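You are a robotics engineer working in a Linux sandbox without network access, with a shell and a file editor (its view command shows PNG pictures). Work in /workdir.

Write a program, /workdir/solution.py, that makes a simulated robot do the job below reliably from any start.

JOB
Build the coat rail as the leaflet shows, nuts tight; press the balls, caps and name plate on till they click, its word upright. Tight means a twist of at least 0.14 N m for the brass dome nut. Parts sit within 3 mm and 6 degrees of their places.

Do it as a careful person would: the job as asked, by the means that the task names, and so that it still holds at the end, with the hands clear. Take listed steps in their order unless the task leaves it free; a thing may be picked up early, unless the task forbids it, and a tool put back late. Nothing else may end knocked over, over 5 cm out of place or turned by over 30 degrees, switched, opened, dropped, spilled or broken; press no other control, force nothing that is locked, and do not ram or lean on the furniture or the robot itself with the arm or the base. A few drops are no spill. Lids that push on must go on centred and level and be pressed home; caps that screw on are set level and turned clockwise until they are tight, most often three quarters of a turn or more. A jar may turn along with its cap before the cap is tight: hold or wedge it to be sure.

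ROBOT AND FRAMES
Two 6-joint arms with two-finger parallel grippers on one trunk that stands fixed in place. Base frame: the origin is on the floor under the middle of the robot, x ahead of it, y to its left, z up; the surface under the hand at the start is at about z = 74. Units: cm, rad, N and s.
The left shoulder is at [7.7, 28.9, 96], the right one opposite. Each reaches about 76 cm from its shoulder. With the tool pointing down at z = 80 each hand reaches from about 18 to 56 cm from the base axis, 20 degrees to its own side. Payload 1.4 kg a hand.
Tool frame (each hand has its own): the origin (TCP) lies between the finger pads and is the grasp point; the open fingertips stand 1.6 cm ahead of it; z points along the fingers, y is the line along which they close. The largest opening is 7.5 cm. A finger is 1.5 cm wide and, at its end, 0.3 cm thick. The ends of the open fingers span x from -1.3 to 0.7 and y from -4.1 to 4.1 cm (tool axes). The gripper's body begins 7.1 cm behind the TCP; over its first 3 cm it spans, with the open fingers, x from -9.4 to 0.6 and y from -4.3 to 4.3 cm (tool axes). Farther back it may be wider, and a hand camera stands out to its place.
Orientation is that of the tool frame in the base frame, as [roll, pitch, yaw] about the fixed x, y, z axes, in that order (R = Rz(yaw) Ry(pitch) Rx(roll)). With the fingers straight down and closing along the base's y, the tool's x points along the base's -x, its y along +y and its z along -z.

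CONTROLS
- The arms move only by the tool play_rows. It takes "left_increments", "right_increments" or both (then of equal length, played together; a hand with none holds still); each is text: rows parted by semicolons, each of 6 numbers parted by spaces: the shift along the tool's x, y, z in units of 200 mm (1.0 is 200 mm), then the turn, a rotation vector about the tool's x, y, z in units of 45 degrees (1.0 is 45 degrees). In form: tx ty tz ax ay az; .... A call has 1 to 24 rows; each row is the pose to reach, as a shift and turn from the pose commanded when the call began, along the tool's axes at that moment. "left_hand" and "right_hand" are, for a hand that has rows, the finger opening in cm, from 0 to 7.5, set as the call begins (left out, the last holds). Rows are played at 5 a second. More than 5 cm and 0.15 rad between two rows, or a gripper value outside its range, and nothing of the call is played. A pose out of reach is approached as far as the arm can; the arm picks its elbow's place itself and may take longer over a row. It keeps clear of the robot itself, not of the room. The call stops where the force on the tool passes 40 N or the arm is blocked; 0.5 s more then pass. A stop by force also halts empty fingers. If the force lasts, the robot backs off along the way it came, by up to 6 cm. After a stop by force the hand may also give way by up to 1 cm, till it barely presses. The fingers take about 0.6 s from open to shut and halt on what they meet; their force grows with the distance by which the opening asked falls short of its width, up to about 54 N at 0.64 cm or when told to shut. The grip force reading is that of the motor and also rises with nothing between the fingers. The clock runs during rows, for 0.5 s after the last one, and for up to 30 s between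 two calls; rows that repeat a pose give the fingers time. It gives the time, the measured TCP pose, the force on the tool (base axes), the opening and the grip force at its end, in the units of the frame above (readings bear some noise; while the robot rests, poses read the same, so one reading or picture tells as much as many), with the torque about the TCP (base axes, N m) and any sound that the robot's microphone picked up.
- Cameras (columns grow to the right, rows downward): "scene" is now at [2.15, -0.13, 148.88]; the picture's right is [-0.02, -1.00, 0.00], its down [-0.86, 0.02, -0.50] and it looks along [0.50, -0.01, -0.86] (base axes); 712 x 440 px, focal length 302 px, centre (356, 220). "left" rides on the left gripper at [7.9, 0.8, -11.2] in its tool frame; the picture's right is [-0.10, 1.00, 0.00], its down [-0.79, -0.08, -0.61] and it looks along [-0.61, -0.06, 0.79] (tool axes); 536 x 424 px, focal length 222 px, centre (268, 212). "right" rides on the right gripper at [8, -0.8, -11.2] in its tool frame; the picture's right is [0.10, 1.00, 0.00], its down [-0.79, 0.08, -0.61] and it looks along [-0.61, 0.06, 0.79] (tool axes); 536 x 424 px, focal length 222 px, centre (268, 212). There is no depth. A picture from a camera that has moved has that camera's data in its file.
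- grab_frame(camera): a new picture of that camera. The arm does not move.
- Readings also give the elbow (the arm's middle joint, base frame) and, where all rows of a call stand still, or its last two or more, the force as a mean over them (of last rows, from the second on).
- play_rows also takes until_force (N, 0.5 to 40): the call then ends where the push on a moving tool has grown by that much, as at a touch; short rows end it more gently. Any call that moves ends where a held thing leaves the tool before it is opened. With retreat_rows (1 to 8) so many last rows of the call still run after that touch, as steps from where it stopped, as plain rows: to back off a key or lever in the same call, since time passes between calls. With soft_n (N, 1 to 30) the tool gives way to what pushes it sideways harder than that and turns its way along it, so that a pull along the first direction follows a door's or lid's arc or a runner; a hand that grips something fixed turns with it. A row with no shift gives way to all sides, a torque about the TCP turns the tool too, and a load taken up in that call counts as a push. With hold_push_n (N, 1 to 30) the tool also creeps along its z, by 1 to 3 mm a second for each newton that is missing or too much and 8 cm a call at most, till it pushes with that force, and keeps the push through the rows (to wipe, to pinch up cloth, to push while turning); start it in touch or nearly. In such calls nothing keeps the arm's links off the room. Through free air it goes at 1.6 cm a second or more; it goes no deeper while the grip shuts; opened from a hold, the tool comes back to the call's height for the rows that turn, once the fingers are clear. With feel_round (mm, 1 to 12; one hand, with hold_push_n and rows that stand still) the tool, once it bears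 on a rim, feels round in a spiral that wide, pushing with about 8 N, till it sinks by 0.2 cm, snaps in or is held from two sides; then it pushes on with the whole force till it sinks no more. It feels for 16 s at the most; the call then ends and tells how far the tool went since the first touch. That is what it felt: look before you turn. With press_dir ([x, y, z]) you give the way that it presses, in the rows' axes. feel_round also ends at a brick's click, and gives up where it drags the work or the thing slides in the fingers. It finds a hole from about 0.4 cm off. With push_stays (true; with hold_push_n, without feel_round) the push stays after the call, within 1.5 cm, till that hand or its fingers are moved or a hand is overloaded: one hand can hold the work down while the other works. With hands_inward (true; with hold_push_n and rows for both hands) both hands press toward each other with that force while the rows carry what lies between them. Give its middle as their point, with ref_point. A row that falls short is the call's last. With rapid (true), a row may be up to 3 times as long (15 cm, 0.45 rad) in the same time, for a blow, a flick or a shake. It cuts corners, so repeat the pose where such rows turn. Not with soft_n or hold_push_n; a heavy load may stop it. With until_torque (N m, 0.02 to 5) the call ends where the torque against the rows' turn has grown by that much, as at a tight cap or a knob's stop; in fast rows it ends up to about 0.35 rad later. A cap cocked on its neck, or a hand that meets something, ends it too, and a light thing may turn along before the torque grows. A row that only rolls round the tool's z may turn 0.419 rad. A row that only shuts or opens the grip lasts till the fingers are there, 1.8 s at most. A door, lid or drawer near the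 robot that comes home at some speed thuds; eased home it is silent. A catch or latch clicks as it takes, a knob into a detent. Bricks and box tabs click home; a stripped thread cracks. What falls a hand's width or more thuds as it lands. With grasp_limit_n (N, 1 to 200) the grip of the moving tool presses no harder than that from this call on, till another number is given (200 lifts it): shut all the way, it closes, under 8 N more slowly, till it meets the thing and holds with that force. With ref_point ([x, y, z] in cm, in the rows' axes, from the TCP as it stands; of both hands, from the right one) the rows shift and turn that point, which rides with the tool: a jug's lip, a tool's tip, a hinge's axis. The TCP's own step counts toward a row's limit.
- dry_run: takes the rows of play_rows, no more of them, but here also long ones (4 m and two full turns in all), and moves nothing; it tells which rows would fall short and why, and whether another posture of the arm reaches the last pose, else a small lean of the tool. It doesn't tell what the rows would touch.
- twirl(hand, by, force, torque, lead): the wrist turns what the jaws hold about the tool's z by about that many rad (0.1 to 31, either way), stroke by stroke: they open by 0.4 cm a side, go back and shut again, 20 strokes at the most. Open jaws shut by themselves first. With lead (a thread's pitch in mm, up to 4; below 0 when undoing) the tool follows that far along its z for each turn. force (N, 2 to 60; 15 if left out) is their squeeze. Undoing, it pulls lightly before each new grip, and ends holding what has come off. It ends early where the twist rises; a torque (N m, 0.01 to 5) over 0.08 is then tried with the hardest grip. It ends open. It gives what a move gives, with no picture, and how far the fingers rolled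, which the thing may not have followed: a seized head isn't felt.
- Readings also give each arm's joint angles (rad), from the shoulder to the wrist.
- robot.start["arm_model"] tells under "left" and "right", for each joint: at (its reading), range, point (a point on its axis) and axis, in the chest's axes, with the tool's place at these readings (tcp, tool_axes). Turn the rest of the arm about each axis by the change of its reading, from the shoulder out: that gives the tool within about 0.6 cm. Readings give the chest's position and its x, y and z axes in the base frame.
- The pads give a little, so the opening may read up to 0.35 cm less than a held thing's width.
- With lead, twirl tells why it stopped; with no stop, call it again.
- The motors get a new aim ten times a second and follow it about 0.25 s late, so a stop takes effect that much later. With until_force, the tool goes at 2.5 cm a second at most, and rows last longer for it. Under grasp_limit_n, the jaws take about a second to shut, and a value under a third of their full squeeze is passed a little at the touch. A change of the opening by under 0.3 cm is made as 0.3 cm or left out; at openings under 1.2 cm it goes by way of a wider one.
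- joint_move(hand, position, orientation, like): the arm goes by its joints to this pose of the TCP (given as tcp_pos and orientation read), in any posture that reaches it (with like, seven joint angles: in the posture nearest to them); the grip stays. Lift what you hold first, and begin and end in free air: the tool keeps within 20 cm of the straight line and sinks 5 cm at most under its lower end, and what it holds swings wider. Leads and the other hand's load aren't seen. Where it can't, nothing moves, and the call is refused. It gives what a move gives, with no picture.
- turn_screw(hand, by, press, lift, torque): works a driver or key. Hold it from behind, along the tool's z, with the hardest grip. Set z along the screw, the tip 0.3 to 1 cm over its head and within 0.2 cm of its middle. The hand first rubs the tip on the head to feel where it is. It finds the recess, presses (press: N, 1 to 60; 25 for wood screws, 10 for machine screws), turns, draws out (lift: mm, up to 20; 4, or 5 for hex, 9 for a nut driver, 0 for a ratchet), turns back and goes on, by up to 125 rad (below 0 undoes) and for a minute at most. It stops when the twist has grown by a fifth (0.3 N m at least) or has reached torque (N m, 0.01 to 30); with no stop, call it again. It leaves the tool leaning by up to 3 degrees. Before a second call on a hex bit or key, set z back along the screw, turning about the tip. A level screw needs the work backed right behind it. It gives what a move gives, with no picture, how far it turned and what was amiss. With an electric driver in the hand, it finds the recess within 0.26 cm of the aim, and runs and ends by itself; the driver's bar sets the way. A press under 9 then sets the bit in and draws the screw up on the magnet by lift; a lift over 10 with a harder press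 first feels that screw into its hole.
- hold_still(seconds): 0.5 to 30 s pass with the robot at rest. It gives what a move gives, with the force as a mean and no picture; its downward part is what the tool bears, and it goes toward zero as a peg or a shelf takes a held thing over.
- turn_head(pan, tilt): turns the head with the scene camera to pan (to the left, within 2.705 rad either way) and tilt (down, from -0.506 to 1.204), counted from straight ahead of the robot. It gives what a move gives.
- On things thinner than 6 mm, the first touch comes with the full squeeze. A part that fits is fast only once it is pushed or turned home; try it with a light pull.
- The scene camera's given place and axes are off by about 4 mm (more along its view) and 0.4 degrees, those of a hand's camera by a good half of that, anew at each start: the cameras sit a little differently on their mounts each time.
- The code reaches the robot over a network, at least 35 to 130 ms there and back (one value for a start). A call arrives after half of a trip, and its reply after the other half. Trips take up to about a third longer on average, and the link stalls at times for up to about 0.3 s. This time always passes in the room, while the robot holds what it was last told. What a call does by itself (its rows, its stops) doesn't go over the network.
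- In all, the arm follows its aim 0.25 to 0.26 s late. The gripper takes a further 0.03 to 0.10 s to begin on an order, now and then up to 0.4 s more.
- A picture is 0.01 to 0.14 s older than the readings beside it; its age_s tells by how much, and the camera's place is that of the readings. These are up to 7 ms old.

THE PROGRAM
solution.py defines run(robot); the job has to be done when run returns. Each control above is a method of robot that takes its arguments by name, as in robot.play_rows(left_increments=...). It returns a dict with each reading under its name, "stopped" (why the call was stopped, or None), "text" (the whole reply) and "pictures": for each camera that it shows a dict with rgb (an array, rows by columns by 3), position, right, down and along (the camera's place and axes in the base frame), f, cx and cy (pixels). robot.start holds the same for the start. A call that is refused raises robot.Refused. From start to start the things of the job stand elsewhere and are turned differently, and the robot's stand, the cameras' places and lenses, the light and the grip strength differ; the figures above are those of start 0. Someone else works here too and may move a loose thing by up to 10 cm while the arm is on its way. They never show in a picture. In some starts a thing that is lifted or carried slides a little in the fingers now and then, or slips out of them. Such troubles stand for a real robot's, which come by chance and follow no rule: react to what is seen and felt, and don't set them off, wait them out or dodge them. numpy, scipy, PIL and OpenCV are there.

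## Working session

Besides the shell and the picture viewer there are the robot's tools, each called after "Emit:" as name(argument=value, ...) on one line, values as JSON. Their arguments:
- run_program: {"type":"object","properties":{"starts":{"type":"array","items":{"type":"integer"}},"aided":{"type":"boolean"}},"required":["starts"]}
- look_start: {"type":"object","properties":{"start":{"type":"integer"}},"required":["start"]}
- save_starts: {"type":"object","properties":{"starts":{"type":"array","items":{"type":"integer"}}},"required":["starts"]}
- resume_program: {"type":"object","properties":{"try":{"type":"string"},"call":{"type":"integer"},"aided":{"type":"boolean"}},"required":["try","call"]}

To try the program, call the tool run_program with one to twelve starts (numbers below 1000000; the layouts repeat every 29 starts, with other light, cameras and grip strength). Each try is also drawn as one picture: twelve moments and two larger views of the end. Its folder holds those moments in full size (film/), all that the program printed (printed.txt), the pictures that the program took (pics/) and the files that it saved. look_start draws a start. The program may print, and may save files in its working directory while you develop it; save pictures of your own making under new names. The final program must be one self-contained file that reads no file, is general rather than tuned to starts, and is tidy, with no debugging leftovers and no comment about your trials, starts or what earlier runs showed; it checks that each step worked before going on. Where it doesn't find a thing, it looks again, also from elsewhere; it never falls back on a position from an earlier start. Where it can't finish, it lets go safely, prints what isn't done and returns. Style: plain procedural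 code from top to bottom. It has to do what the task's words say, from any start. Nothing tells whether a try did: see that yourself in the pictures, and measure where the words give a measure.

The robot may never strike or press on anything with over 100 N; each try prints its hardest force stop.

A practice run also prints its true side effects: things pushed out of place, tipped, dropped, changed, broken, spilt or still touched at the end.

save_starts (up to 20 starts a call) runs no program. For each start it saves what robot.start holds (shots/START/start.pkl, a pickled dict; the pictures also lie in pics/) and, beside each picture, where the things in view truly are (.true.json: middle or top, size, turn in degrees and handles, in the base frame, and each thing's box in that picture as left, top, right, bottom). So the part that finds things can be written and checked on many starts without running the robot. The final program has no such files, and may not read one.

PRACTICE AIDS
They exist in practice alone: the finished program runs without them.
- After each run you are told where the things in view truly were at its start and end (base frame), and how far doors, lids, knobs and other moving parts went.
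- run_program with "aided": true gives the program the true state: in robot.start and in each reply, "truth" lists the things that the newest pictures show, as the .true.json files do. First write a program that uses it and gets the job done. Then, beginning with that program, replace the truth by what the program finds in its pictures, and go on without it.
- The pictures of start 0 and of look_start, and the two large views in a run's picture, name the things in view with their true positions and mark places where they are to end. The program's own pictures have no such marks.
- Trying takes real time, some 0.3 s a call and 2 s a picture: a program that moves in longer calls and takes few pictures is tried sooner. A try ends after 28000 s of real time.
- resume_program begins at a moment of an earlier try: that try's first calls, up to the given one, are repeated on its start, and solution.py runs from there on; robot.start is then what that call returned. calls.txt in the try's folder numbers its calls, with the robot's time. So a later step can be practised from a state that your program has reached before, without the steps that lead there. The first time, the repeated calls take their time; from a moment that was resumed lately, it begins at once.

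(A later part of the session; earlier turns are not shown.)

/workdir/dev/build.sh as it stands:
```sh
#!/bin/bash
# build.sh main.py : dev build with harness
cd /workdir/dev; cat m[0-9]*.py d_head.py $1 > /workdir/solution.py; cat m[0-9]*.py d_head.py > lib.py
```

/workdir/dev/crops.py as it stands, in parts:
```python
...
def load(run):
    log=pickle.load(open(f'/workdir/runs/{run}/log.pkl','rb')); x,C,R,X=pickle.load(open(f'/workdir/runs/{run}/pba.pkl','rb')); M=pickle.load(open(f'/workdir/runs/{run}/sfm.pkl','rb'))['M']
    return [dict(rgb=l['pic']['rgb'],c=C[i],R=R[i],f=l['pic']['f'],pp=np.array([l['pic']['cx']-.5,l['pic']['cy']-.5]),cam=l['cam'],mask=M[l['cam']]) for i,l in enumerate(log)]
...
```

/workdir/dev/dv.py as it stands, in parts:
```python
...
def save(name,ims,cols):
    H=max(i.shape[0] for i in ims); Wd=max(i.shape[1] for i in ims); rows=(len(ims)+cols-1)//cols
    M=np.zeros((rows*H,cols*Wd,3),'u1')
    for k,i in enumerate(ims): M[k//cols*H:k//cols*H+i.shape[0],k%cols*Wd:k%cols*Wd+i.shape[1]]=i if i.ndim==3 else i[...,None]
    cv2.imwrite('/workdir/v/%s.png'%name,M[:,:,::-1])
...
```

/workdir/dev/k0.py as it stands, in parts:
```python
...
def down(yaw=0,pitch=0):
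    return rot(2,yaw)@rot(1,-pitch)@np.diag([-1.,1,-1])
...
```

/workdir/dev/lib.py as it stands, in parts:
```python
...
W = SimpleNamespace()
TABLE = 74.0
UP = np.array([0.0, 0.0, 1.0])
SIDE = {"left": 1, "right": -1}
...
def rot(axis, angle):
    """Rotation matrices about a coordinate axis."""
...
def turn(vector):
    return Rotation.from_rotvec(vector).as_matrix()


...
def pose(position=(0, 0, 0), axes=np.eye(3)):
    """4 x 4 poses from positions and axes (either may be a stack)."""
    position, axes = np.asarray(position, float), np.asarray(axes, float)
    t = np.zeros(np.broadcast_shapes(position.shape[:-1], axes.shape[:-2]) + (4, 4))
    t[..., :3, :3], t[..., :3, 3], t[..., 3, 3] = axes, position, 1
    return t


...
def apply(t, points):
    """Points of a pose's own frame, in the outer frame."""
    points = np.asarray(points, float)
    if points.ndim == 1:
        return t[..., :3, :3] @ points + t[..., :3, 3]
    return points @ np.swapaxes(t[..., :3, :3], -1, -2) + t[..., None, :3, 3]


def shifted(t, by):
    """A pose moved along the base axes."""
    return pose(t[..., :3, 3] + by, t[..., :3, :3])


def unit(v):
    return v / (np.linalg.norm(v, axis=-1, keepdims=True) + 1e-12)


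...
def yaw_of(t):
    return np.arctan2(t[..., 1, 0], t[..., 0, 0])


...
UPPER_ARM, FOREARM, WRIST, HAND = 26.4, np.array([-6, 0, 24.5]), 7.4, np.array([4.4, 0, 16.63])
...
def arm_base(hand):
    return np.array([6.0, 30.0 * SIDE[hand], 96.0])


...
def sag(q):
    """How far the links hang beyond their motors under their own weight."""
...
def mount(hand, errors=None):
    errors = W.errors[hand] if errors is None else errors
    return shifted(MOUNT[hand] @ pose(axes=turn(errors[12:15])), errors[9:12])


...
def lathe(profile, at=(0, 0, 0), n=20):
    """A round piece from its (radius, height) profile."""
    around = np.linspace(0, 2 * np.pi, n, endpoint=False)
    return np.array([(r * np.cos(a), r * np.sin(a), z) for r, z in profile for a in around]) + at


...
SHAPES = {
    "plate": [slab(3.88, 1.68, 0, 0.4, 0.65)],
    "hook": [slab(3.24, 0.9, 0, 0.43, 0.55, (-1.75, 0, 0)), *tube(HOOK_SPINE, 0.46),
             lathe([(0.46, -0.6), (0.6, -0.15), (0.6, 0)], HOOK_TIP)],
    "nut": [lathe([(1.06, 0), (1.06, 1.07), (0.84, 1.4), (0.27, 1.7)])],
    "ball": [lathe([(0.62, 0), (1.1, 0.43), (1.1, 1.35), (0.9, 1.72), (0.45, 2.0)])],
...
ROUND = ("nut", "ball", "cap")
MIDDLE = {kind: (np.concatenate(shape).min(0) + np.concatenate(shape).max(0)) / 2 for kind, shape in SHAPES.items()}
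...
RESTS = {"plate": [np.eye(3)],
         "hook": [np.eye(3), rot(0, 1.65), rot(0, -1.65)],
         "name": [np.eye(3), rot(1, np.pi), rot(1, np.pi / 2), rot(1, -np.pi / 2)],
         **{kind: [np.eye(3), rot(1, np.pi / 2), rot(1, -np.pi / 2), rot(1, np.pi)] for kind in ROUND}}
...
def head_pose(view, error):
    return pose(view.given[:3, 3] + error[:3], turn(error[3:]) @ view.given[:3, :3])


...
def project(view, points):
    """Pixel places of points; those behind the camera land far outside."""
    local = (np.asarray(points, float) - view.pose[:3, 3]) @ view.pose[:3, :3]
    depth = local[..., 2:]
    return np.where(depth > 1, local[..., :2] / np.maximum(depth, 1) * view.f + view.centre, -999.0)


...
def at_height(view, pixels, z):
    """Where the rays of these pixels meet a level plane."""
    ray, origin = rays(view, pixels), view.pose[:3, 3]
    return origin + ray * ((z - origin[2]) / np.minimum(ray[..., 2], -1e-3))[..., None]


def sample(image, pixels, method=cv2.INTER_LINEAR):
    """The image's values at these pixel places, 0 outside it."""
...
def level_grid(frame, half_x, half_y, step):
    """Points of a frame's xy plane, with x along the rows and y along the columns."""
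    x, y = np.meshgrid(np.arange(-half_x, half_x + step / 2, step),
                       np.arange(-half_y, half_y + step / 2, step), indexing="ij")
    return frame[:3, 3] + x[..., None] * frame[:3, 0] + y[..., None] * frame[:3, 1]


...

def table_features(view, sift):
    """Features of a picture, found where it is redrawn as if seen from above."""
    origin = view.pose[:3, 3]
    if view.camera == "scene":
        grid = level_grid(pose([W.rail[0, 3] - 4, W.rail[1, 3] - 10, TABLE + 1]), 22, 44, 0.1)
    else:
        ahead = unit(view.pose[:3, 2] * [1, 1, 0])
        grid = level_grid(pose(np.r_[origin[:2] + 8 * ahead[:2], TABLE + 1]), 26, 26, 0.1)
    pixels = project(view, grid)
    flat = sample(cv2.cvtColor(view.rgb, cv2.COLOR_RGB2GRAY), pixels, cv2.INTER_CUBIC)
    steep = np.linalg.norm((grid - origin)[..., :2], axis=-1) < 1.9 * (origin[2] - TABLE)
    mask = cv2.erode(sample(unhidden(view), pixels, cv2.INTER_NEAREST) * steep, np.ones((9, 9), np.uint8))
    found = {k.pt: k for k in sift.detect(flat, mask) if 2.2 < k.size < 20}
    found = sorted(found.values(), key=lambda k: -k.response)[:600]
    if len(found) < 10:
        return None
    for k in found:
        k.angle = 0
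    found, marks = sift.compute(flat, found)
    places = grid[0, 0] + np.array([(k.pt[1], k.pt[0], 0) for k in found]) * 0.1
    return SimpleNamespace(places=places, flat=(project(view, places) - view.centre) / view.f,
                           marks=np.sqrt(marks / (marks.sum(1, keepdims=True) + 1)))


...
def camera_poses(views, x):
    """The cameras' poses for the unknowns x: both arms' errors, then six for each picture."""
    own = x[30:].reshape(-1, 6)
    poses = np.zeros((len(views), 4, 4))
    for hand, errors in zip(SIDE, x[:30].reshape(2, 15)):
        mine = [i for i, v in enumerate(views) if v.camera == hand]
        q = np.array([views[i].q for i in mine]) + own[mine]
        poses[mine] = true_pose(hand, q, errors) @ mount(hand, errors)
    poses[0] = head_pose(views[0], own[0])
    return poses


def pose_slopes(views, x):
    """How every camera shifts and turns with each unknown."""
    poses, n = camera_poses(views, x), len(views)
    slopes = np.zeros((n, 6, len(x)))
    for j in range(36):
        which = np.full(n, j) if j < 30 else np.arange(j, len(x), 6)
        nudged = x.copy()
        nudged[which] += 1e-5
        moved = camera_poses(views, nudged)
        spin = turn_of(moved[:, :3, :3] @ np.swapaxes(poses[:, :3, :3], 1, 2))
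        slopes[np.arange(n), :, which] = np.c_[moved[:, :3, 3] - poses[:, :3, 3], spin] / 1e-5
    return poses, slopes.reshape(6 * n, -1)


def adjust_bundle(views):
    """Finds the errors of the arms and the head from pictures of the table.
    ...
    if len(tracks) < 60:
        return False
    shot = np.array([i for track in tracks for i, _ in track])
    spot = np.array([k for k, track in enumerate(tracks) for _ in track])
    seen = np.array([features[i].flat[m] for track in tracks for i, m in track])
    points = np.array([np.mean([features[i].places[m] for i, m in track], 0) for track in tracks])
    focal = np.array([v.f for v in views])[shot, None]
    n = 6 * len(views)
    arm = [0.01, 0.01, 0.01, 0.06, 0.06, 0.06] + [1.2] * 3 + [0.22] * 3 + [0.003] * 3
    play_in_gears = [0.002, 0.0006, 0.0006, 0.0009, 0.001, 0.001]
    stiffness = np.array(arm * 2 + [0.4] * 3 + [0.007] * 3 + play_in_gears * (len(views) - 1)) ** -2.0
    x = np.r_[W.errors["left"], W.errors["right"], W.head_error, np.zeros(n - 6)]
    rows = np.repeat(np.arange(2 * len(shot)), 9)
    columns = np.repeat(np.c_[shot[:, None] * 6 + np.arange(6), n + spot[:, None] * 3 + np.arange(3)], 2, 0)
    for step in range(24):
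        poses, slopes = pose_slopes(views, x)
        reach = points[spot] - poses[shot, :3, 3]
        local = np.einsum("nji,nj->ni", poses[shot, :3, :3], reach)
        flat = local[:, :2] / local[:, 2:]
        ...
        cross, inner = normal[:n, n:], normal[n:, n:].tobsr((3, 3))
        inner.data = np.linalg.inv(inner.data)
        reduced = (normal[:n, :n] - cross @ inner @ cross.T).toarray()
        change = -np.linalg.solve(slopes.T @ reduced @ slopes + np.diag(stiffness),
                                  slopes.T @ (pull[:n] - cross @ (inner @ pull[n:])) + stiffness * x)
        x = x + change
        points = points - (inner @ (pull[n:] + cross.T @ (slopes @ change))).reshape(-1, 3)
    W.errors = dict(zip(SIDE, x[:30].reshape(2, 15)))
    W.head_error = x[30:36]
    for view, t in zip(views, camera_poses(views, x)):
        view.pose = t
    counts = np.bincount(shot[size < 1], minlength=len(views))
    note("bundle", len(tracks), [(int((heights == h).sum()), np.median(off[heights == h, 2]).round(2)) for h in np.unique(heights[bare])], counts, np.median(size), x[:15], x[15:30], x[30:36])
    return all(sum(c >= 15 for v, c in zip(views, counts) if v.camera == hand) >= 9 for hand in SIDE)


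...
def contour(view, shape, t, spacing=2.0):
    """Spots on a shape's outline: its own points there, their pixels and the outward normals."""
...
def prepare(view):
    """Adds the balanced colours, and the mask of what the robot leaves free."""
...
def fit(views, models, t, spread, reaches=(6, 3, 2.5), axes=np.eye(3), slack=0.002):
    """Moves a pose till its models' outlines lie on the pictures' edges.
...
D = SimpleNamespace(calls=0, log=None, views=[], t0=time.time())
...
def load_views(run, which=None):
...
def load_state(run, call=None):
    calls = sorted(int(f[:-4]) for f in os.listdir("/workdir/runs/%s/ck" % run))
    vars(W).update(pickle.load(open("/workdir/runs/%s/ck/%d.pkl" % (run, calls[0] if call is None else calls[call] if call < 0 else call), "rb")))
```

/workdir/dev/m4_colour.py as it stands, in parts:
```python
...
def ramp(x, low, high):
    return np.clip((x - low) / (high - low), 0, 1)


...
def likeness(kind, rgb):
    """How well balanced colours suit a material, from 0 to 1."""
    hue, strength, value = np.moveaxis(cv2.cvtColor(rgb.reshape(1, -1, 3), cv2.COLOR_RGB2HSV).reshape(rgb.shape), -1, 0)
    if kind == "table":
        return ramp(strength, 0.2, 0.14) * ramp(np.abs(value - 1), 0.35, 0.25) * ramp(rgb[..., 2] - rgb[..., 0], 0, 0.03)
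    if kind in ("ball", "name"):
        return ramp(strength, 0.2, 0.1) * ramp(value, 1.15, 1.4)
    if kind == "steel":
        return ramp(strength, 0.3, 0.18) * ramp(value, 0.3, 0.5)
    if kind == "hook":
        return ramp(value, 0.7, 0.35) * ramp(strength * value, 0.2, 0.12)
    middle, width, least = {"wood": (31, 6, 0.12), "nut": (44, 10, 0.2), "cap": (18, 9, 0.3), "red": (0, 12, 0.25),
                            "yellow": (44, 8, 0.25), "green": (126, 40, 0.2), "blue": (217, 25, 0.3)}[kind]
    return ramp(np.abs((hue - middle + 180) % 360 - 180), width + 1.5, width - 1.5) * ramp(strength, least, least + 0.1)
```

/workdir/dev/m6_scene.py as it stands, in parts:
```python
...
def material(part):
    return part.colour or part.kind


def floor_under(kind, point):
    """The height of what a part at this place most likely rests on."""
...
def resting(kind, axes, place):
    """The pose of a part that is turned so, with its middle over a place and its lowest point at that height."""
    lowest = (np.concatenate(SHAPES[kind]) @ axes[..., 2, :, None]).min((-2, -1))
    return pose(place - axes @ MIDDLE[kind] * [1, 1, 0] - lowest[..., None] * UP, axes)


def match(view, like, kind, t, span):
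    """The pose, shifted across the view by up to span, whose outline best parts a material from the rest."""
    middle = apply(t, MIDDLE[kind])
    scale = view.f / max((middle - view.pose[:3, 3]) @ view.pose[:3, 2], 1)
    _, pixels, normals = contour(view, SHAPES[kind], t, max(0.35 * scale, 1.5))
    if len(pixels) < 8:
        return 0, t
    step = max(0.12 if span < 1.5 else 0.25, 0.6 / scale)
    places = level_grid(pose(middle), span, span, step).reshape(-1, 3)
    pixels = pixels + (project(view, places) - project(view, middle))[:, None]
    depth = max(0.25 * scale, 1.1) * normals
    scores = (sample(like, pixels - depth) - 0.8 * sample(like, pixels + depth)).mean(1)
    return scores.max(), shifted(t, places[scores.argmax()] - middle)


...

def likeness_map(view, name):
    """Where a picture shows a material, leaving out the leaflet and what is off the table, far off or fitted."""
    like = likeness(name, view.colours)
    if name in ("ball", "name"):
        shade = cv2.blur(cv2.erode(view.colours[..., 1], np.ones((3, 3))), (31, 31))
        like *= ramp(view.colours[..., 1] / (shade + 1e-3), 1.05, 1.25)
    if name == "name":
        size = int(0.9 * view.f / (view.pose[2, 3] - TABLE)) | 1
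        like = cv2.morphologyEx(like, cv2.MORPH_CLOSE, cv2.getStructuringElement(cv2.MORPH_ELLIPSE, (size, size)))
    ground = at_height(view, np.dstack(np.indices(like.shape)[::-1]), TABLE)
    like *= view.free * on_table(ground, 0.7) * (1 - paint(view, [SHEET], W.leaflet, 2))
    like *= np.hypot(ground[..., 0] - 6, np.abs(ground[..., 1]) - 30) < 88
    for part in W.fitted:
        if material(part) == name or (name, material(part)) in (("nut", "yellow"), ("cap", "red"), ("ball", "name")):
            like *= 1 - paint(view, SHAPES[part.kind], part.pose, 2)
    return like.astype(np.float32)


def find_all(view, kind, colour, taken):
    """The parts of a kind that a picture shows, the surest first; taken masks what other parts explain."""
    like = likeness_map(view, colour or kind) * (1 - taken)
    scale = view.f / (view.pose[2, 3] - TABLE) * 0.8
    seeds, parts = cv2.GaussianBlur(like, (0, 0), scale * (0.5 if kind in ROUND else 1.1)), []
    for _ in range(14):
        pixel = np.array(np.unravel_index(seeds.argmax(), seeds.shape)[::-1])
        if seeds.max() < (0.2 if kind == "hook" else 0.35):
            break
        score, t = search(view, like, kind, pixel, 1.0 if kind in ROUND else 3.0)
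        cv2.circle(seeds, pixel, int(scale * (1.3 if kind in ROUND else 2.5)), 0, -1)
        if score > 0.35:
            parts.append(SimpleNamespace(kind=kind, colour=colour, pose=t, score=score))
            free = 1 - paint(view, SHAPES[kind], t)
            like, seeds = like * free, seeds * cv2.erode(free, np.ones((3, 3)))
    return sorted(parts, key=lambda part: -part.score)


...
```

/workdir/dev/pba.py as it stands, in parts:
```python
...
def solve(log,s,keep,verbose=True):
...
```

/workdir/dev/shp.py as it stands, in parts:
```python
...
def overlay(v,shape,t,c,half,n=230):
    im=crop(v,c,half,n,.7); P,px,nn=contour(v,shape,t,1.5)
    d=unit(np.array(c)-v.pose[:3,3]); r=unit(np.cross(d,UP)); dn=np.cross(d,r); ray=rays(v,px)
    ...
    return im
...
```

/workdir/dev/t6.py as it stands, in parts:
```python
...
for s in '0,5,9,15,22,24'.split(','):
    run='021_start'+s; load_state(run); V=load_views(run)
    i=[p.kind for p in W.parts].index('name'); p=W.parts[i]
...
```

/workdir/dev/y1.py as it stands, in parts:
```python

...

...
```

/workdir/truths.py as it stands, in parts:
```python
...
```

```bash
cd /workdir/dev; export OMP_NUM_THREADS=1 OPENBLAS_NUM_THREADS=1
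python3 - <<'E'
import re
s=open('m6_scene.py').read()
a=s.index('def match('); b=s.index('def likeness_map(')
s=s[:a]+'''def match(sights, kind, t, span, rise=0.0):
    """The score and pose, shifted by up to span and rise, whose outline best parts a material from the rest.

    sights lists pictures, each with its map of that material."""
    middle = apply(t, MIDDLE[kind])
    scales = [view.f / max((middle - view.pose[:3, 3]) @ view.pose[:3, 2], 1) for view, _ in sights]
    step = max(0.12 if span < 1.5 and not rise else 0.25, 0.6 / max(scales))
    places = level_grid(pose(middle), span, span, step).reshape(-1, 1, 3)
    places = (places + np.arange(-rise, rise + step / 2, step)[:, None] * UP).reshape(-1, 3)
    scores = np.zeros(len(places))
    for (view, like), scale in zip(sights, scales):
        _, pixels, normals = contour(view, SHAPES[kind], t, max(0.35 * scale, 1.5))
        if len(pixels) >= 8:
            pixels = pixels + (project(view, places) - project(view, middle))[:, None]
            depth = max(0.25 * scale, 1.1) * normals
            scores += (sample(like, pixels - depth) - 0.8 * sample(like, pixels + depth)).mean(1) / len(sights)
    return scores.max(), shifted(t, places[scores.argmax()] - middle)


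def search(sights, kind, pixel, span):
    """The score and pose of the resting part that best suits pictures, near a pixel of the first."""
    best, view = (0, None), sights[0][0]
    floor = floor_under(kind, at_height(view, pixel, TABLE + 1.5))
    yaws = np.radians([0] if kind in ROUND else np.arange(0, 360 if kind == "hook" else 180, 12))
    for rest in RESTS[kind][:3 if kind == "hook" else 1]:
        if best[0] < 0.7:
            rise = apply(resting(kind, rest, np.zeros(3)), MIDDLE[kind])[2]
            place = at_height(view, pixel, floor + rise) - rise * UP
            for yaw in yaws:
                score, t = match(sights, kind, resting(kind, rot(2, yaw) @ rest, place), span)
                best = (score, t) if score > best[0] else best
    return best


'''+s[b:]
s=s.replace("score, t = search(view, like, kind, pixel,","score, t = search([(view, like)], kind, pixel,")
open('m6_scene.py','w').write(s)
s=open('m4_colour.py').read()
s=s.replace('''    if kind == "steel":''','''    if kind == "china":
        warm = ramp(rgb[..., 0] - rgb[..., 2], -0.01, 0.04) * ramp(value, 0.55, 0.8)
        return ramp(strength, 0.3, 0.2) * np.maximum(warm, ramp(value, 1.15, 1.4))
    if kind == "steel":''')
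open('m4_colour.py','w').write(s)
E
cat > m8_examine.py <<'E'


# ------------------------------------------------- measuring a part closely

# The name plate's lettering, a sign to the millimetre.
WORD = np.pad([[".+#".index(sign) for sign in row] for row in """
.++++....++#++...+++#+..++#++++..+##+.
+#####..+#####+..+####+.+#####++#####+
##++##+.###+##+..+####+.+####+.+##+###
##..+#+.##+.+##..+####+...##+..+#+.+##
##..+#+.##+.+##..+#+##+...##+..+##+...
##..+++.##+.+##..##++##...##+..+###+..
##......##+.+##..##++##...##+...+###+.
##......##+.+##..##.+##...##+....+###.
##..+...##+.+##..##..##...##+.....+###
##..##+.##+.+##..##..##...##+..+++.+##
##..##+.##+.+##.+######+..##+..+##..##
##..##+.##+.+##.+######+..##+..+##..##
###+##+.+##+##+.+##..##+..##+..+##+###
+#####..+#####+.+##..##+..##+...#####+
.++++.....+#+...+++..+++..+++....+##+.
""".split()], ((1, 1), (2, 2))).ravel()
WORD_SPOTS = -level_grid(pose([0, 0, -1.0]), 0.8, 2.05, 0.1).reshape(-1, 3)


def word_misses(views, t):
    """How the pictures differ from the lettering for poses of the name plate; 2 in squares is no likeness."""
    misses = []
    for view in views:
        pixels = project(view, apply(t, WORD_SPOTS))
        free = sample(view.free, pixels, cv2.INTER_NEAREST).reshape(-1, len(WORD))[0]
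        seen, wanted = (unit(free * (x - (free * x).sum(-1, keepdims=True) / max(free.sum(), 1)))
                        for x in (sample(view.colours[..., 1].copy(), pixels), -WORD))
        misses.append(seen - wanted)
    return np.stack(misses, -2)


def fit_word(views, t, spread, axes=np.eye(3)):
    """Moves the name plate's pose till its lettering lies on that in the pictures."""
    x, steps = np.zeros(6), np.diag([0.04] * 3 + [0.02] * 3)
    stiffness = np.asarray(spread) ** -2.0

    def moved(x):
        return pose(t[:3, 3] + x[..., :3] @ axes.T, turn(x[..., 3:] @ axes.T) @ t[:3, :3])

    for _ in range(8):
        misses = 12 * word_misses(views, moved(x + np.r_[0 * steps[:1], steps, -steps])).reshape(13, -1)
        slopes = (misses[1:7] - misses[7:]) / (2 * steps.sum(1, keepdims=True))
        x = x - np.linalg.solve(slopes @ slopes.T + np.diag(stiffness), slopes @ misses[0] + stiffness * x)
    return moved(x), 1 - (word_misses(views, moved(x)) ** 2).sum(-1) / 2


def find_word(views, t):
    """The name plate's pose near this one, with the lettering the right way round."""
    shifts = (np.moveaxis(np.mgrid[-3:4, -3:4, -3:4], 0, -1) * 0.17).reshape(-1, 3)
    tries = []
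    for yaw in np.add.outer([0, np.pi], [-0.08, 0, 0.08]).ravel():
        poses = shifted(t @ pose(axes=rot(2, yaw)), shifts)
        misses = (word_misses(views, poses) ** 2).sum((1, 2))
        tries.append((misses.min(), poses[misses.argmin()]))
    return fit_word(views, min(tries, key=lambda pair: pair[0])[1], [0.3, 0.3, 0.3, 0.03, 0.03, 0.1])


def outline(part):
    return [("china" if part.kind in ("ball", "name") else material(part), SHAPES[part.kind])]


def tilted(kind, middle, axis):
    """The pose of a round part with this middle and axis; its y axis lies level."""
    axes = rot(2, np.arctan2(axis[1], axis[0])) @ rot(1, np.arctan2(np.hypot(*axis[:2]), axis[2]))
    return pose(middle - axes @ MIDDLE[kind], axes)


def directions(n):
    """Evenly spread unit vectors, from straight up to straight down."""
    z, around = np.linspace(1, -1, n), np.arange(n) * 2.39996
    return np.c_[np.sqrt(1 - z * z) * np.cos(around), np.sqrt(1 - z * z) * np.sin(around), z]


def find_hole(views, middle):
    """How plainly a ball shows its hole, and the direction from there to its top."""
    axes = directions(900)
    poses = np.array([tilted("ball", middle, axis) for axis in axes])
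    total, weight = 0, 0.3
    for view in views:
        inner, outer = (sample(view.colours[..., 1].copy(), project(view, apply(poses, lathe(ring, n=8))))
                        for ring in ([(0.06, 0), (0.16, 0)], [(0.5, 0)]))
        facing = ramp(axes @ unit(middle - view.pose[:3, 3]), 0.25, 0.5)
        facing *= sample(view.free, project(view, poses[:, :3, 3]), cv2.INTER_NEAREST)
        total += facing * (1 - inner.mean(1) / (np.sort(outer)[:, 1] + 0.01))
        weight += facing
    return (total / weight).max(), axes[(total / weight).argmax()]


def locate_round(views, part, t):
    kind = part.kind
    upright, quality = fit(views, outline(part), t, [0.3, 0.3, 0.3, 1e-4, 1e-4, 1e-4])
    middle = apply(upright, MIDDLE[kind])
    plain, axis = find_hole(views, middle) if kind == "ball" else (0, None)
    tries = []
    for axis in [axis] if plain > 0.2 else directions(22):
        swing = 0.05 if plain > 0.2 else 0.3
        tries.append(fit(views, outline(part), tilted(kind, middle, axis), [0.2, 0.2, 0.2, swing, swing, swing], (4, 2.5, 2.5)))
    t, best = max(tries, key=lambda pair: pair[1].mean())
    D.info = plain, quality.mean(), best.mean(), np.degrees(np.arccos(t[2, 2]))
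    if plain <= 0.2 and (t[2, 2] > np.cos(0.2) or best.mean() < 1.08 * quality.mean()):
        return upright, quality
    return tilted(kind, apply(t, MIDDLE[kind]), t[:3, 2]), best


def locate(views, part):
    """A part's pose in pictures from a hand, and how well it fits each."""
    kind, middle = part.kind, apply(part.pose, MIDDLE[part.kind])
    name = outline(part)[0][0]
    sights = [(view, likeness_map(view, name)) for view in views]
    if kind in ROUND:
        return locate_round(views, part, match(sights, kind, tilted(kind, middle, UP), 1.25, 1.75)[1])
    tries = [match(sights, kind, pose(middle, rot(2, yaw)) @ shifted(part.pose, -middle), 1.25, 0.75) for yaw in (0, -0.15, 0.15)]
    if max(score for score, _ in tries) < 0.6:
        tries.append(search(sights, kind, project(views[0], middle), 2.5))
    t = max(tries, key=lambda pair: pair[0])[1]
    t, quality = fit(views, outline(part), t, [0.4, 0.4, 0.4, 0.04, 0.04, 0.12], (8, 5, 3, 2.5))
    D.info = [round(score, 2) for score, _ in tries]
    return find_word(views, t) if kind == "name" else (t, quality)
E
./build.sh y1.py
cat > t8.py <<'E'
from dv import *
from shp import overlay
kinds=sys.argv[1].split(','); ims=[]
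KEY=dict(plate='yellow')
for s in sys.argv[2].split(','):
    run='021_start'+s; load_state(run); V=load_views(run)
    for i,p in enumerate(W.parts):
        if p.kind not in kinds: continue
        vs=[prepare(v) for v in V if v.tag=='part%d'%i]
        if len(vs)<2: continue
        t0=time.time(); t,q=locate(vs,p); c=apply(t,MIDDLE[p.kind])
        T=[a for v in vs for a in v.truth if KEY.get(p.kind,p.kind) in a['name']]
        a=min(T,key=lambda a:np.linalg.norm(np.subtract(a['centre'],c))) if T else dict(centre=c,tilt=-1,yaw=0)
        print(s,i,p.kind,vs[0].camera[0],'d',(c-a['centre']).round(2),'z %.2f'%t[2,3],'tilt %.0f/%d'%(np.degrees(np.arccos(min(t[2,2],1))),a['tilt']),'yaw %.1f/%.0f'%(np.degrees(yaw_of(t)),a['yaw']),q.round(2),np.round(D.info,2),'%.1fs'%(time.time()-t0))
        ims+=[overlay(v,SHAPES[p.kind],t,c,dict(hook=6,plate=5,name=3.6).get(p.kind,1.8),130) for v in (vs*2)[:3]]
save('a',ims,12)
E
python3 t8.py ball,nut,cap 0,5,9,15,22,24
```

```text
0 9 ball r d [-0.19  0.61 -0.13] z 73.87 tilt 0/0 yaw -0.0/-115 [0.38 0.41 0.44] [0.   0.41 0.42 4.16] 0.3s
0 10 ball r d [-0.29  0.53  0.16] z 74.16 tilt 0/0 yaw 0.0/-2 [0.4  0.54 0.64] [0.   0.53 0.52 4.22] 0.3s
0 11 ball r d [-0.35  0.73 -0.05] z 74.85 tilt 0/0 yaw -0.0/141 [0.14 0.38 0.49] [0.   0.34 0.34 3.81] 0.4s
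0 12 ball l d [-0.48  0.54  0.12] z 75.34 tilt 97/90 yaw 173.9/-93 [0.47 0.46 0.38] [ 0.28  0.37  0.44 96.88] 0.2s
0 13 nut r d [-0.32  0.65  0.08] z 74.13 tilt 0/0 yaw 0.0/-32 [0.59 0.62 0.52] [0.   0.57 0.57 0.62] 0.3s
0 14 nut r d [-0.25  0.67 -0.19] z 73.86 tilt 0/0 yaw -0.0/-35 [0.53 0.54 0.6 ] [0.   0.56 0.55 0.57] 0.3s
0 15 nut l d [-0.46  0.29  0.5 ] z 75.41 tilt 35/147 yaw -105.5/142 [0.44 0.29 0.2 ] [ 0.    0.23  0.31 35.29] 0.4s
0 16 nut l d [-0.39  0.5   0.42] z 74.70 tilt 15/20 yaw 174.5/83 [0.63 0.45 0.58] [ 0.    0.46  0.55 14.54] 0.4s
0 17 cap r d [0. 0. 0.] z 75.60 tilt 0/-1 yaw 0.0/0 [0.55 0.5  0.5 ] [0.   0.52 0.52 0.29] 0.3s
0 18 cap r d [0. 0. 0.] z 75.47 tilt 0/-1 yaw 0.0/0 [0.54 0.56 0.58] [0.   0.56 0.56 0.9 ] 0.3s
5 9 ball r d [-0.43  0.44 -0.24] z 73.76 tilt 0/0 yaw 0.0/-50 [0.63 0.35 0.38] [  0.     0.45   0.45 176.32] 0.4s
5 10 ball r d [-0.51  0.34 -0.24] z 73.76 tilt 0/0 yaw 0.0/142 [0.29 0.63 0.4 ] [0.   0.44 0.43 3.18] 0.3s
5 11 ball r d [-0.46  0.3  -0.12] z 73.88 tilt 0/0 yaw 0.0/-169 [0.4  0.19 0.6 ] [  0.03   0.4    0.4  174.21] 0.3s
5 12 ball l d [ 4.5  86.35  0.38] z 75.80 tilt 115/0 yaw -132.8/136 [0.04 0.03 0.02] [  0.11   0.02   0.03 114.69] 0.3s
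5 13 nut r d [-0.53  0.33 -0.36] z 73.69 tilt 0/0 yaw -0.0/-165 [0.61 0.47 0.43] [0.   0.5  0.51 6.27] 0.3s
5 14 nut l d [-0.32  0.24  0.13] z 75.78 tilt 177/180 yaw 71.4/42 [0.14 0.55 0.54] [  0.     0.38   0.41 177.33] 0.3s
5 15 nut r d [-0.48  0.36 -0.28] z 73.79 tilt 13/0 yaw 55.7/-146 [0.64 0.42 0.59] [ 0.    0.45  0.55 12.93] 0.4s
5 16 nut r d [-0.44  0.49 -0.4 ] z 74.97 tilt 31/30 yaw -156.0/180 [0.04 0.52 0.31] [ 0.    0.24  0.29 30.74] 0.3s
5 17 cap r d [0. 0. 0.] z 74.76 tilt 61/-1 yaw -143.7/0 [0.48 0.06 0.37] [ 0.    0.24  0.3  61.03] 0.3s
5 18 cap r d [0. 0. 0.] z 75.17 tilt 0/-1 yaw -0.0/0 [0.44 0.4  0.49] [0.   0.44 0.45 1.9 ] 0.3s
9 9 ball r d [ 0.13 -0.03  0.27] z 74.27 tilt 0/0 yaw 0.0/-169 [0.64 0.22 0.55] [0.02 0.47 0.47 0.74] 0.4s
9 10 ball r d [ 0.04 -0.16  0.23] z 74.23 tilt 0/0 yaw 0.0/-160 [0.63 0.42 0.4 ] [0.   0.48 0.48 3.84] 0.4s
9 11 ball r d [ 0.1  -0.05  0.18] z 74.18 tilt 0/0 yaw -0.0/89 [0.48 0.46 0.34] [0.   0.43 0.43 2.86] 0.4s
9 12 ball r d [ 0.16 -0.08  0.19] z 75.09 tilt 0/0 yaw 0.0/-138 [0.4  0.47 0.35] [0.   0.4  0.41 2.16] 0.4s
9 13 nut r d [-0.16 -0.14 -0.03] z 74.02 tilt 0/0 yaw -0.0/73 [0.43 0.56 0.64] [0.   0.54 0.55 5.33] 0.4s
9 14 nut l d [-0.   -0.34  0.41] z 74.46 tilt 0/0 yaw 0.0/-44 [0.56 0.54 0.62] [0.   0.57 0.57 3.22] 0.4s
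9 15 nut r d [ 0.16 -0.14  0.19] z 74.24 tilt 0/0 yaw 0.0/-138 [0.62 0.5  0.58] [0.   0.57 0.57 2.92] 0.3s
9 16 nut r d [ 0.15 -0.06 -0.  ] z 74.85 tilt 0/0 yaw 0.0/-125 [0.57 0.62 0.57] [0.   0.59 0.58 0.24] 0.4s
9 17 cap r d [0. 0. 0.] z 75.82 tilt 0/-1 yaw 0.0/0 [0.61 0.54 0.65] [0.   0.6  0.6  1.48] 0.4s
9 18 cap r d [0. 0. 0.] z 75.63 tilt 0/-1 yaw 0.0/0 [0.65 0.63 0.6 ] [0.   0.63 0.63 2.31] 0.3s
15 9 ball l d [-1.09  0.39  0.37] z 74.37 tilt 0/0 yaw -0.0/6 [0.66 0.58 0.49] [0.   0.58 0.58 6.06] 0.3s
15 10 ball r d [-1.1   0.42  0.06] z 75.98 tilt 145/145 yaw -122.8/-176 [0.44 0.21 0.62] [  0.71   0.33   0.43 145.13] 0.2s
15 11 ball r d [-0.99  0.46  0.19] z 74.19 tilt 0/0 yaw 0.0/-119 [0.66 0.43 0.43] [0.   0.51 0.5  3.06] 0.3s
15 12 ball r d [-1.07  0.59  0.05] z 74.05 tilt 0/0 yaw 0.0/63 [0.46 0.46 0.4 ] [0.   0.44 0.43 4.7 ] 0.3s
15 13 nut r d [-0.96  0.52 -0.1 ] z 73.95 tilt 0/0 yaw -0.0/138 [0.55 0.62 0.57] [0.   0.58 0.57 2.44] 0.3s
15 14 nut l d [-1.02  0.46 -0.33] z 73.72 tilt 0/0 yaw -0.0/-41 [0.53 0.54 0.58] [0.   0.55 0.55 5.71] 0.3s
15 15 nut r d [-1.03  0.51  0.11] z 74.96 tilt 0/0 yaw -0.0/26 [0.62 0.43 0.57] [0.   0.54 0.54 0.89] 0.3s
15 16 nut l d [-1.04  0.38  0.49] z 76.34 tilt 0/0 yaw -0.0/148 [0.31 0.32] [0.   0.32 0.33 8.57] 0.2s
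15 17 cap r d [0. 0. 0.] z 75.72 tilt 0/-1 yaw 0.0/0 [0.47 0.5  0.63] [0.   0.53 0.53 0.32] 0.3s
15 18 cap r d [0. 0. 0.] z 75.69 tilt 0/-1 yaw 0.0/0 [0.42 0.57 0.58] [0.   0.52 0.52 1.73] 0.3s
22 9 ball r d [-1.25 -0.08  0.3 ] z 74.30 tilt 0/0 yaw 0.0/41 [0.62 0.42 0.6 ] [0.   0.55 0.54 0.63] 0.4s
22 10 ball r d [-1.29 -0.12  0.14] z 74.14 tilt 0/0 yaw 0.0/81 [0.63 0.47 0.64] [0.   0.58 0.57 1.8 ] 0.4s
22 11 ball r d [-1.22 -0.13 -0.13] z 73.87 tilt 0/0 yaw -0.0/47 [0.45 0.6  0.32] [0.02 0.46 0.46 2.29] 0.3s
22 12 ball r d [-1.21 -0.27 -0.45] z 75.52 tilt 166/180 yaw 142.5/134 [0.4  0.56 0.01] [  0.31   0.35   0.32 165.61] 0.1s
22 13 nut r d [-1.27 -0.07  0.25] z 74.30 tilt 0/0 yaw -0.0/-105 [0.62 0.66 0.55] [0.   0.61 0.62 3.15] 0.2s
22 14 nut r d [-1.27 -0.09  0.1 ] z 74.15 tilt 0/0 yaw 0.0/-29 [0.6  0.46 0.63] [0.   0.56 0.57 2.1 ] 0.2s
22 15 nut r d [-1.26 -0.14  0.04] z 75.40 tilt 30/29 yaw -121.4/-139 [0.38 0.58 0.46] [ 0.    0.35  0.47 29.82] 0.2s
22 16 nut r d [-1.28 -0.12 -0.33] z 73.72 tilt 0/0 yaw 0.0/98 [0.63 0.56 0.63] [0.   0.61 0.61 1.64] 0.3s
22 17 cap r d [0. 0. 0.] z 75.34 tilt 0/-1 yaw -0.0/0 [0.44 0.44 0.5 ] [0.   0.46 0.47 3.65] 0.3s
22 18 cap r d [0. 0. 0.] z 75.45 tilt 0/-1 yaw 0.0/0 [0.47 0.42 0.42] [0.   0.44 0.43 1.74] 0.3s
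24 9 ball r d [-0.19 -0.06 -0.  ] z 74.00 tilt 0/0 yaw 0.0/89 [0.4  0.41 0.6 ] [0.   0.47 0.46 4.28] 0.3s
24 10 ball r d [-0.35 -0.23  0.03] z 74.03 tilt 0/0 yaw 0.0/27 [0.5  0.42 0.43] [0.   0.45 0.44 2.69] 0.3s
24 11 ball l d [-0.1  -0.01  0.31] z 76.21 tilt 0/0 yaw 0.0/-143 [0.53 0.42 0.55] [0.   0.5  0.5  1.95] 0.3s
24 12 ball r d [-0.3  -0.25  0.16] z 74.16 tilt 0/0 yaw -0.0/-67 [0.61 0.54 0.36] [0.   0.5  0.5  4.12] 0.2s
24 13 nut r d [-0.2  0.1  0.2] z 74.25 tilt 0/0 yaw 0.0/-78 [0.59 0.51 0.52] [0.   0.54 0.54 1.89] 0.2s
24 14 nut r d [-0.21 -0.01  0.28] z 74.33 tilt 0/0 yaw -0.0/127 [0.66 0.55 0.52] [0.   0.57 0.57 2.65] 0.3s
24 15 nut l d [-0.27  0.04  0.46] z 74.51 tilt 0/0 yaw -0.0/8 [0.59 0.51 0.36] [  0.     0.49   0.5  167.48] 0.2s
24 16 nut l d [-0.06  0.    0.38] z 76.17 tilt 18/20 yaw -94.8/180 [0.52 0.26 0.56] [ 0.    0.36  0.45 18.2 ] 0.2s
24 17 cap r d [0. 0. 0.] z 75.88 tilt 0/-1 yaw 0.0/0 [0.47 0.47 0.54] [0.   0.49 0.49 3.28] 0.2s
24 18 cap r d [0. 0. 0.] z 75.63 tilt 0/-1 yaw 0.0/0 [0.55 0.4  0.39] [0.   0.44 0.44 1.16] 0.2s
```

```bash
cd /workdir/dev; export OMP_NUM_THREADS=1 OPENBLAS_NUM_THREADS=1
python3 - <<'E'
s=open('m3_calib.py').read()
s=s.replace('''    own = x[30:].reshape(-1, 6)''','''    own = x[SHARED:].reshape(-1, 6)''').replace("x[:30].reshape(2, 15)","x[:SHARED].reshape(2, -1)")
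s=s.replace("for j in range(36):","for j in range(SHARED + 6):").replace("if j < 30 else","if j < SHARED else")
s=s.replace('''    arm = [0.01, 0.01, 0.01, 0.06, 0.06, 0.06] + [1.2] * 3 + [0.22] * 3 + [0.003] * 3
''','').replace("np.array(arm * 2 +","np.array(ARM_SPREAD * 2 +").replace("W.head_error = x[30:36]","W.head_error = x[SHARED:SHARED + 6]")
s=s.replace("x[:15], x[15:30], x[30:36])","W.errors, W.head_error); D.x = x")
s=s.replace('''def table_features(''','''# How large an arm's errors may be.
ARM_SPREAD = [0.01, 0.01, 0.01, 0.06, 0.06, 0.06] + [1.2] * 3 + [0.22] * 3 + [0.003] * 3
SHARED = 2 * len(ARM_SPREAD)


def table_features(''')
open('m3_calib.py','w').write(s)
E
./build.sh y1.py
cat > t9.py <<'E'
import lib
from dv import *
lib.note=lambda *a:None
def loads(q):
    upper, fore, wrist = np.moveaxis(np.cumsum(q[..., 1:4], -1), -1, 0)
    ahead = (rot(1, wrist) @ rot(0, q[..., 4]))[..., 2]
    load4 = 0.73 * np.sin(wrist) + 0.71 * ahead[..., 0]
    load3 = load4 + 4.57 * np.sin(fore) - 1.12 * np.cos(fore)
    return np.stack([0 * upper, load3 + 7.75 * np.sin(upper), load3, load4, -0.71 * ahead[..., 1] * np.cos(wrist), 0 * upper], -1)
def tp(hand,q,e=None):
    e=W.errors[hand] if e is None else e
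    L=loads(q); z=lambda a:np.r_[0,a,0]
    q=q+e[:6]+sag(q)+np.radians(L*z(e[15:19])+np.tanh(20*L)*z(e[19:23]))+(q-[0,.7,1.5,.5,0,0])*e[23:29]
    axes = rot(2, q[..., 0]); p = arm_base(hand) + axes @ [2.0+e[29], 0, 0]
    for joint, link in ((1, (UPPER_ARM+e[30]) * UP), (2, FOREARM+[0,0,e[31]]), (3, (WRIST+e[32]) * UP)):
        axes = axes @ rot(1, q[..., joint]); p = p + axes @ link
    axes = axes @ rot(0, q[..., 4]) @ rot(2, q[..., 5])
    return pose(axes=turn([e[33],e[34],0]))@pose(p + axes @ HAND+e[6:9]-arm_base(hand), axes)+pose(arm_base(hand))-np.eye(4)
lib.true_pose=tp
base=list(lib.ARM_SPREAD); mode=sys.argv[2]
ex=dict(none=[1e-6]*20,all=[.05,.05,.3,.4]+[.1]*4+[.004]*6+[.2]*4+[.005]*2, sag=[.05,.05,.3,.4]+[.1]*4+[1e-6]*12,tilt=[1e-6]*18+[.005]*2)[mode]
lib.ARM_SPREAD=base+ex; lib.SHARED=70
tf=lib.table_features; ft=lib.feature_tracks
for s in sys.argv[1].split(','):
    run='021_start'+s; load_state(run); V=load_views(run); prepare(V[0])
    V=[V[0]]+[v for v in V if v.camera!='scene']
    W.errors={h:np.r_[e,np.zeros(20)] for h,e in W.errors.items()}
    V[0].pose=head_pose(V[0],W.head_error)
    for v in V[1:]: v.pose=tp(v.camera,v.q)@mount(v.camera)
    f='/tmp/tr%s.pkl'%s
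    if not os.path.exists(f):
        sift = cv2.SIFT_create(contrastThreshold=0.008, edgeThreshold=8); F=[tf(v,sift) for v in V]; T=ft(F)
        for a in F:
            if a: a.marks=None
        pickle.dump((F,T),open(f,'wb'))
    F,T=pickle.load(open(f,'rb')); it=iter(F)
    lib.table_features=lambda v,s:next(it); lib.feature_tracks=lambda f:T
    adjust_bundle(V); own=D.x[76:].reshape(-1,6)
    print(s,len(V),len(T),'own mrad',(own.std(0)*1e3).round(2))
    for h in SIDE:
        e=W.errors[h]; print('  ',h[0],e[:15].round(3)); 
        if mode!='none': print('      grav',e[15:19].round(2),'tanh',e[19:23].round(2),'scale',(e[23:29]*1e3).round(1),'len',e[29:33].round(2),'tilt',(e[33:]*1e3).round(1))
E
(python3 t9.py 0,5,9 all > /tmp/o1 &  python3 t9.py 15,22,24 all > /tmp/o2; wait); cat /tmp/o1 /tmp/o2; (python3 t9.py 0,5,9 none > /tmp/o1 &  python3 t9.py 15,22,24 none > /tmp/o2; wait); cat /tmp/o1 /tmp/o2
```

```text
0 93 474 own mrad [1.47 0.36 0.31 0.49 0.3  0.35]
   l [ 0.     0.001 -0.001  0.03  -0.011  0.008  0.969  0.18  -0.103 -0.14  -0.271  0.334 -0.001  0.001  0.002]
      grav [-0.01 -0.03 -0.13 -0.09] tanh [ 0.   -0.    0.02 -0.03] scale [ 0.5  0.6  1.6  0.1  1.7 -1.1] len [-0.01 -0.09 -0.16 -0.03] tilt [ 3.1 -7.3]
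   r [ 0.001  0.005 -0.004 -0.069 -0.017 -0.041 -1.364  0.24   0.469  0.113 -0.006 -0.08  -0.003  0.001  0.   ]
      grav [-0.02 -0.02 -0.12 -0.15] tanh [ 0.01 -0.01 -0.03 -0.02] scale [-2.   0.6  2.1  0.4  1.1 -0.3] len [ 0.04 -0.06 -0.08 -0.21] tilt [-4.5 -3.6]
5 92 467 own mrad [1.34 1.07 1.07 1.62 0.57 0.54]
   l [ 0.008 -0.002  0.003  0.058  0.03   0.017  1.877  0.211 -0.166 -0.204 -0.179  0.049  0.005  0.002  0.002]
      grav [-0.01 -0.03 -0.04 -0.12] tanh [-0.    0.   -0.01  0.06] scale [-0.5  0.1  0.7 -1.7  1.4  0.2] len [-0.03 -0.14 -0.1  -0.02] tilt [-1.6 -5.3]
   r [ 0.     0.004 -0.008 -0.11  -0.006 -0.022 -2.395 -0.328  0.648 -0.241  0.043  0.06   0.003  0.     0.   ]
      grav [ 0.03 -0.02 -0.12 -0.39] tanh [ 0.01 -0.01  0.03  0.02] scale [ -0.9 -13.1   1.6   1.5   4.2  -0.4] len [ 0.13  0.08 -0.03  0.05] tilt [-11.5 -10.2]
9 91 429 own mrad [1.25 0.33 0.29 0.43 0.25 0.35]
   l [ 0.001 -0.002 -0.    -0.001 -0.004  0.034  0.31  -0.643 -0.053 -0.041 -0.202  0.161 -0.004 -0.002 -0.001]
      grav [ 0.   -0.01  0.05 -0.2 ] tanh [-0.   -0.   -0.07 -0.06] scale [ 1.1 -1.8  0.6  2.5  1.6 -0.4] len [-0.1  -0.04 -0.12  0.06] tilt [-1.7 -8.1]
   r [-0.004  0.004 -0.003  0.007 -0.013 -0.071  0.683 -0.1    0.189 -0.204  0.132  0.258 -0.002  0.001  0.   ]
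      grav [-0.02 -0.03  0.15  0.01] tanh [ 0.01 -0.    0.02 -0.01] scale [-1.6  0.8  1.6  0.4  0.6 -1.2] len [-0.05 -0.15 -0.12  0.04] tilt [-3.3 -5. ]
15 92 408 own mrad [1.07 0.2  0.21 0.35 0.32 0.4 ]
   l [-0.001  0.004  0.    -0.003 -0.012  0.023 -0.266  0.002  0.11   0.026 -0.094 -0.075 -0.006  0.002  0.002]
      grav [ 0.   -0.02 -0.04 -0.24] tanh [0.01 0.   0.   0.06] scale [-0.4  0.7  0.3 -1.9  2.8  0.7] len [-0.02 -0.02 -0.    0.07] tilt [ -1.4 -16.4]
   r [-0.004 -0.007 -0.001  0.052 -0.015  0.094  1.344 -0.201 -0.182 -0.183  0.039  0.307 -0.005 -0.     0.   ]
      grav [ 0.01  0.01  0.04 -0.01] tanh [-0.01 -0.    0.05 -0.  ] scale [-0.4 -1.3  0.6  0.7  0.2  0.1] len [-0.04 -0.06  0.02 -0.04] tilt [ 0.9 -6.1]
22 92 443 own mrad [1.21 0.17 0.18 0.31 0.26 0.29]
   l [-0.003  0.003 -0.001  0.02  -0.003 -0.022  0.308 -0.345  0.237 -0.004 -0.069  0.33  -0.001  0.002  0.001]
      grav [ 0.01 -0.01 -0.05 -0.19] tanh [ 0.01 -0.    0.05  0.01] scale [ 0.4  1.2  0.6 -2.4  1.8 -0.4] len [-0.01 -0.12  0.    0.03] tilt [  1.6 -14.6]
   r [-0.005  0.002 -0.005  0.023 -0.004  0.013  0.166 -0.401  0.071  0.03   0.113 -0.464 -0.001 -0.001 -0.001]
      grav [ 0.01 -0.01 -0.04 -0.11] tanh [ 0.   -0.01 -0.03 -0.02] scale [ 2.6  1.3  1.1 -0.   0.8  0.3] len [-0.05 -0.03 -0.    0.08] tilt [ -4.7 -12.6]
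24 93 444 own mrad [1.3  0.29 0.28 0.42 0.31 0.31]
   l [ 0.003  0.004 -0.006 -0.015  0.034 -0.039 -0.18   0.309  0.091  0.076  0.053  0.042 -0.001  0.001  0.001]
      grav [-0.01  0.    0.   -0.05] tanh [ 0.01 -0.01 -0.01  0.03] scale [ 0.2  0.5 -0.2  1.6  0.5 -0.6] len [-0.11 -0.05  0.   -0.09] tilt [  4.3 -10.2]
   r [ 0.005 -0.006  0.004 -0.068  0.035  0.001 -1.512  0.146  0.161 -0.181 -0.041 -0.097 -0.001 -0.004 -0.003]
      grav [ 0.   -0.02 -0.05 -0.11] tanh [-0.01  0.01  0.01  0.03] scale [ 1.5  1.7  0.4 -0.3  1.9 -0.5] len [-0.06 -0.04 -0.05 -0.  ] tilt [  1.7 -10.4]
0 93 474 own mrad [1.54 0.4  0.34 0.52 0.33 0.38]
   l [-0.    -0.002  0.     0.029 -0.012  0.009  0.701  0.453  0.436 -0.128 -0.281  0.443 -0.002  0.001  0.002]
   r [ 0.    -0.001 -0.001 -0.068 -0.015 -0.04  -1.548  0.331  0.886  0.1   -0.016 -0.075 -0.003  0.001  0.001]
5 92 467 own mrad [1.68 1.1  1.02 1.53 0.63 0.49]
   l [ 0.007 -0.002  0.005  0.056  0.03   0.016  1.329  0.711  0.261 -0.218 -0.182  0.08   0.006  0.002  0.002]
   r [-0.002 -0.002 -0.005 -0.099 -0.004 -0.023 -2.638  0.309  0.512 -0.293  0.067  0.22   0.003  0.     0.   ]
9 91 429 own mrad [1.29 0.34 0.3  0.47 0.29 0.37]
   l [ 0.    -0.003 -0.    -0.    -0.005  0.034  0.141 -0.458  0.679 -0.011 -0.189  0.353 -0.004 -0.003 -0.001]
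   r [-0.005 -0.003 -0.001  0.012 -0.013 -0.071  0.591 -0.076  0.381 -0.198  0.134  0.274 -0.002  0.001 -0.   ]
15 92 408 own mrad [1.11 0.23 0.22 0.39 0.42 0.39]
   l [-0.001 -0.003  0.006 -0.01  -0.013  0.022 -0.332  0.113  0.651  0.07  -0.092 -0.038 -0.005  0.002  0.002]
   r [-0.004 -0.009  0.003  0.054 -0.016  0.095  1.154 -0.068  0.044 -0.177  0.033  0.281 -0.005 -0.    -0.   ]
22 92 443 own mrad [1.2  0.19 0.2  0.34 0.28 0.29]
   l [-0.005  0.01  -0.002  0.018 -0.003 -0.021 -0.194 -0.066  0.936  0.02  -0.064  0.315 -0.002  0.002  0.001]
   r [-0.004  0.011 -0.007  0.022 -0.004  0.013 -0.436 -0.277  0.78   0.021  0.118 -0.351 -0.001 -0.001 -0.001]
24 93 444 own mrad [1.31 0.29 0.29 0.44 0.33 0.35]
   l [ 0.002  0.003 -0.006 -0.014  0.034 -0.039 -0.324  0.429  0.466  0.091  0.056  0.04  -0.002  0.001  0.   ]
   r [ 0.005 -0.002  0.002 -0.069  0.035  0.001 -1.711  0.066  0.844 -0.169 -0.043 -0.048 -0.001 -0.004 -0.003]
```

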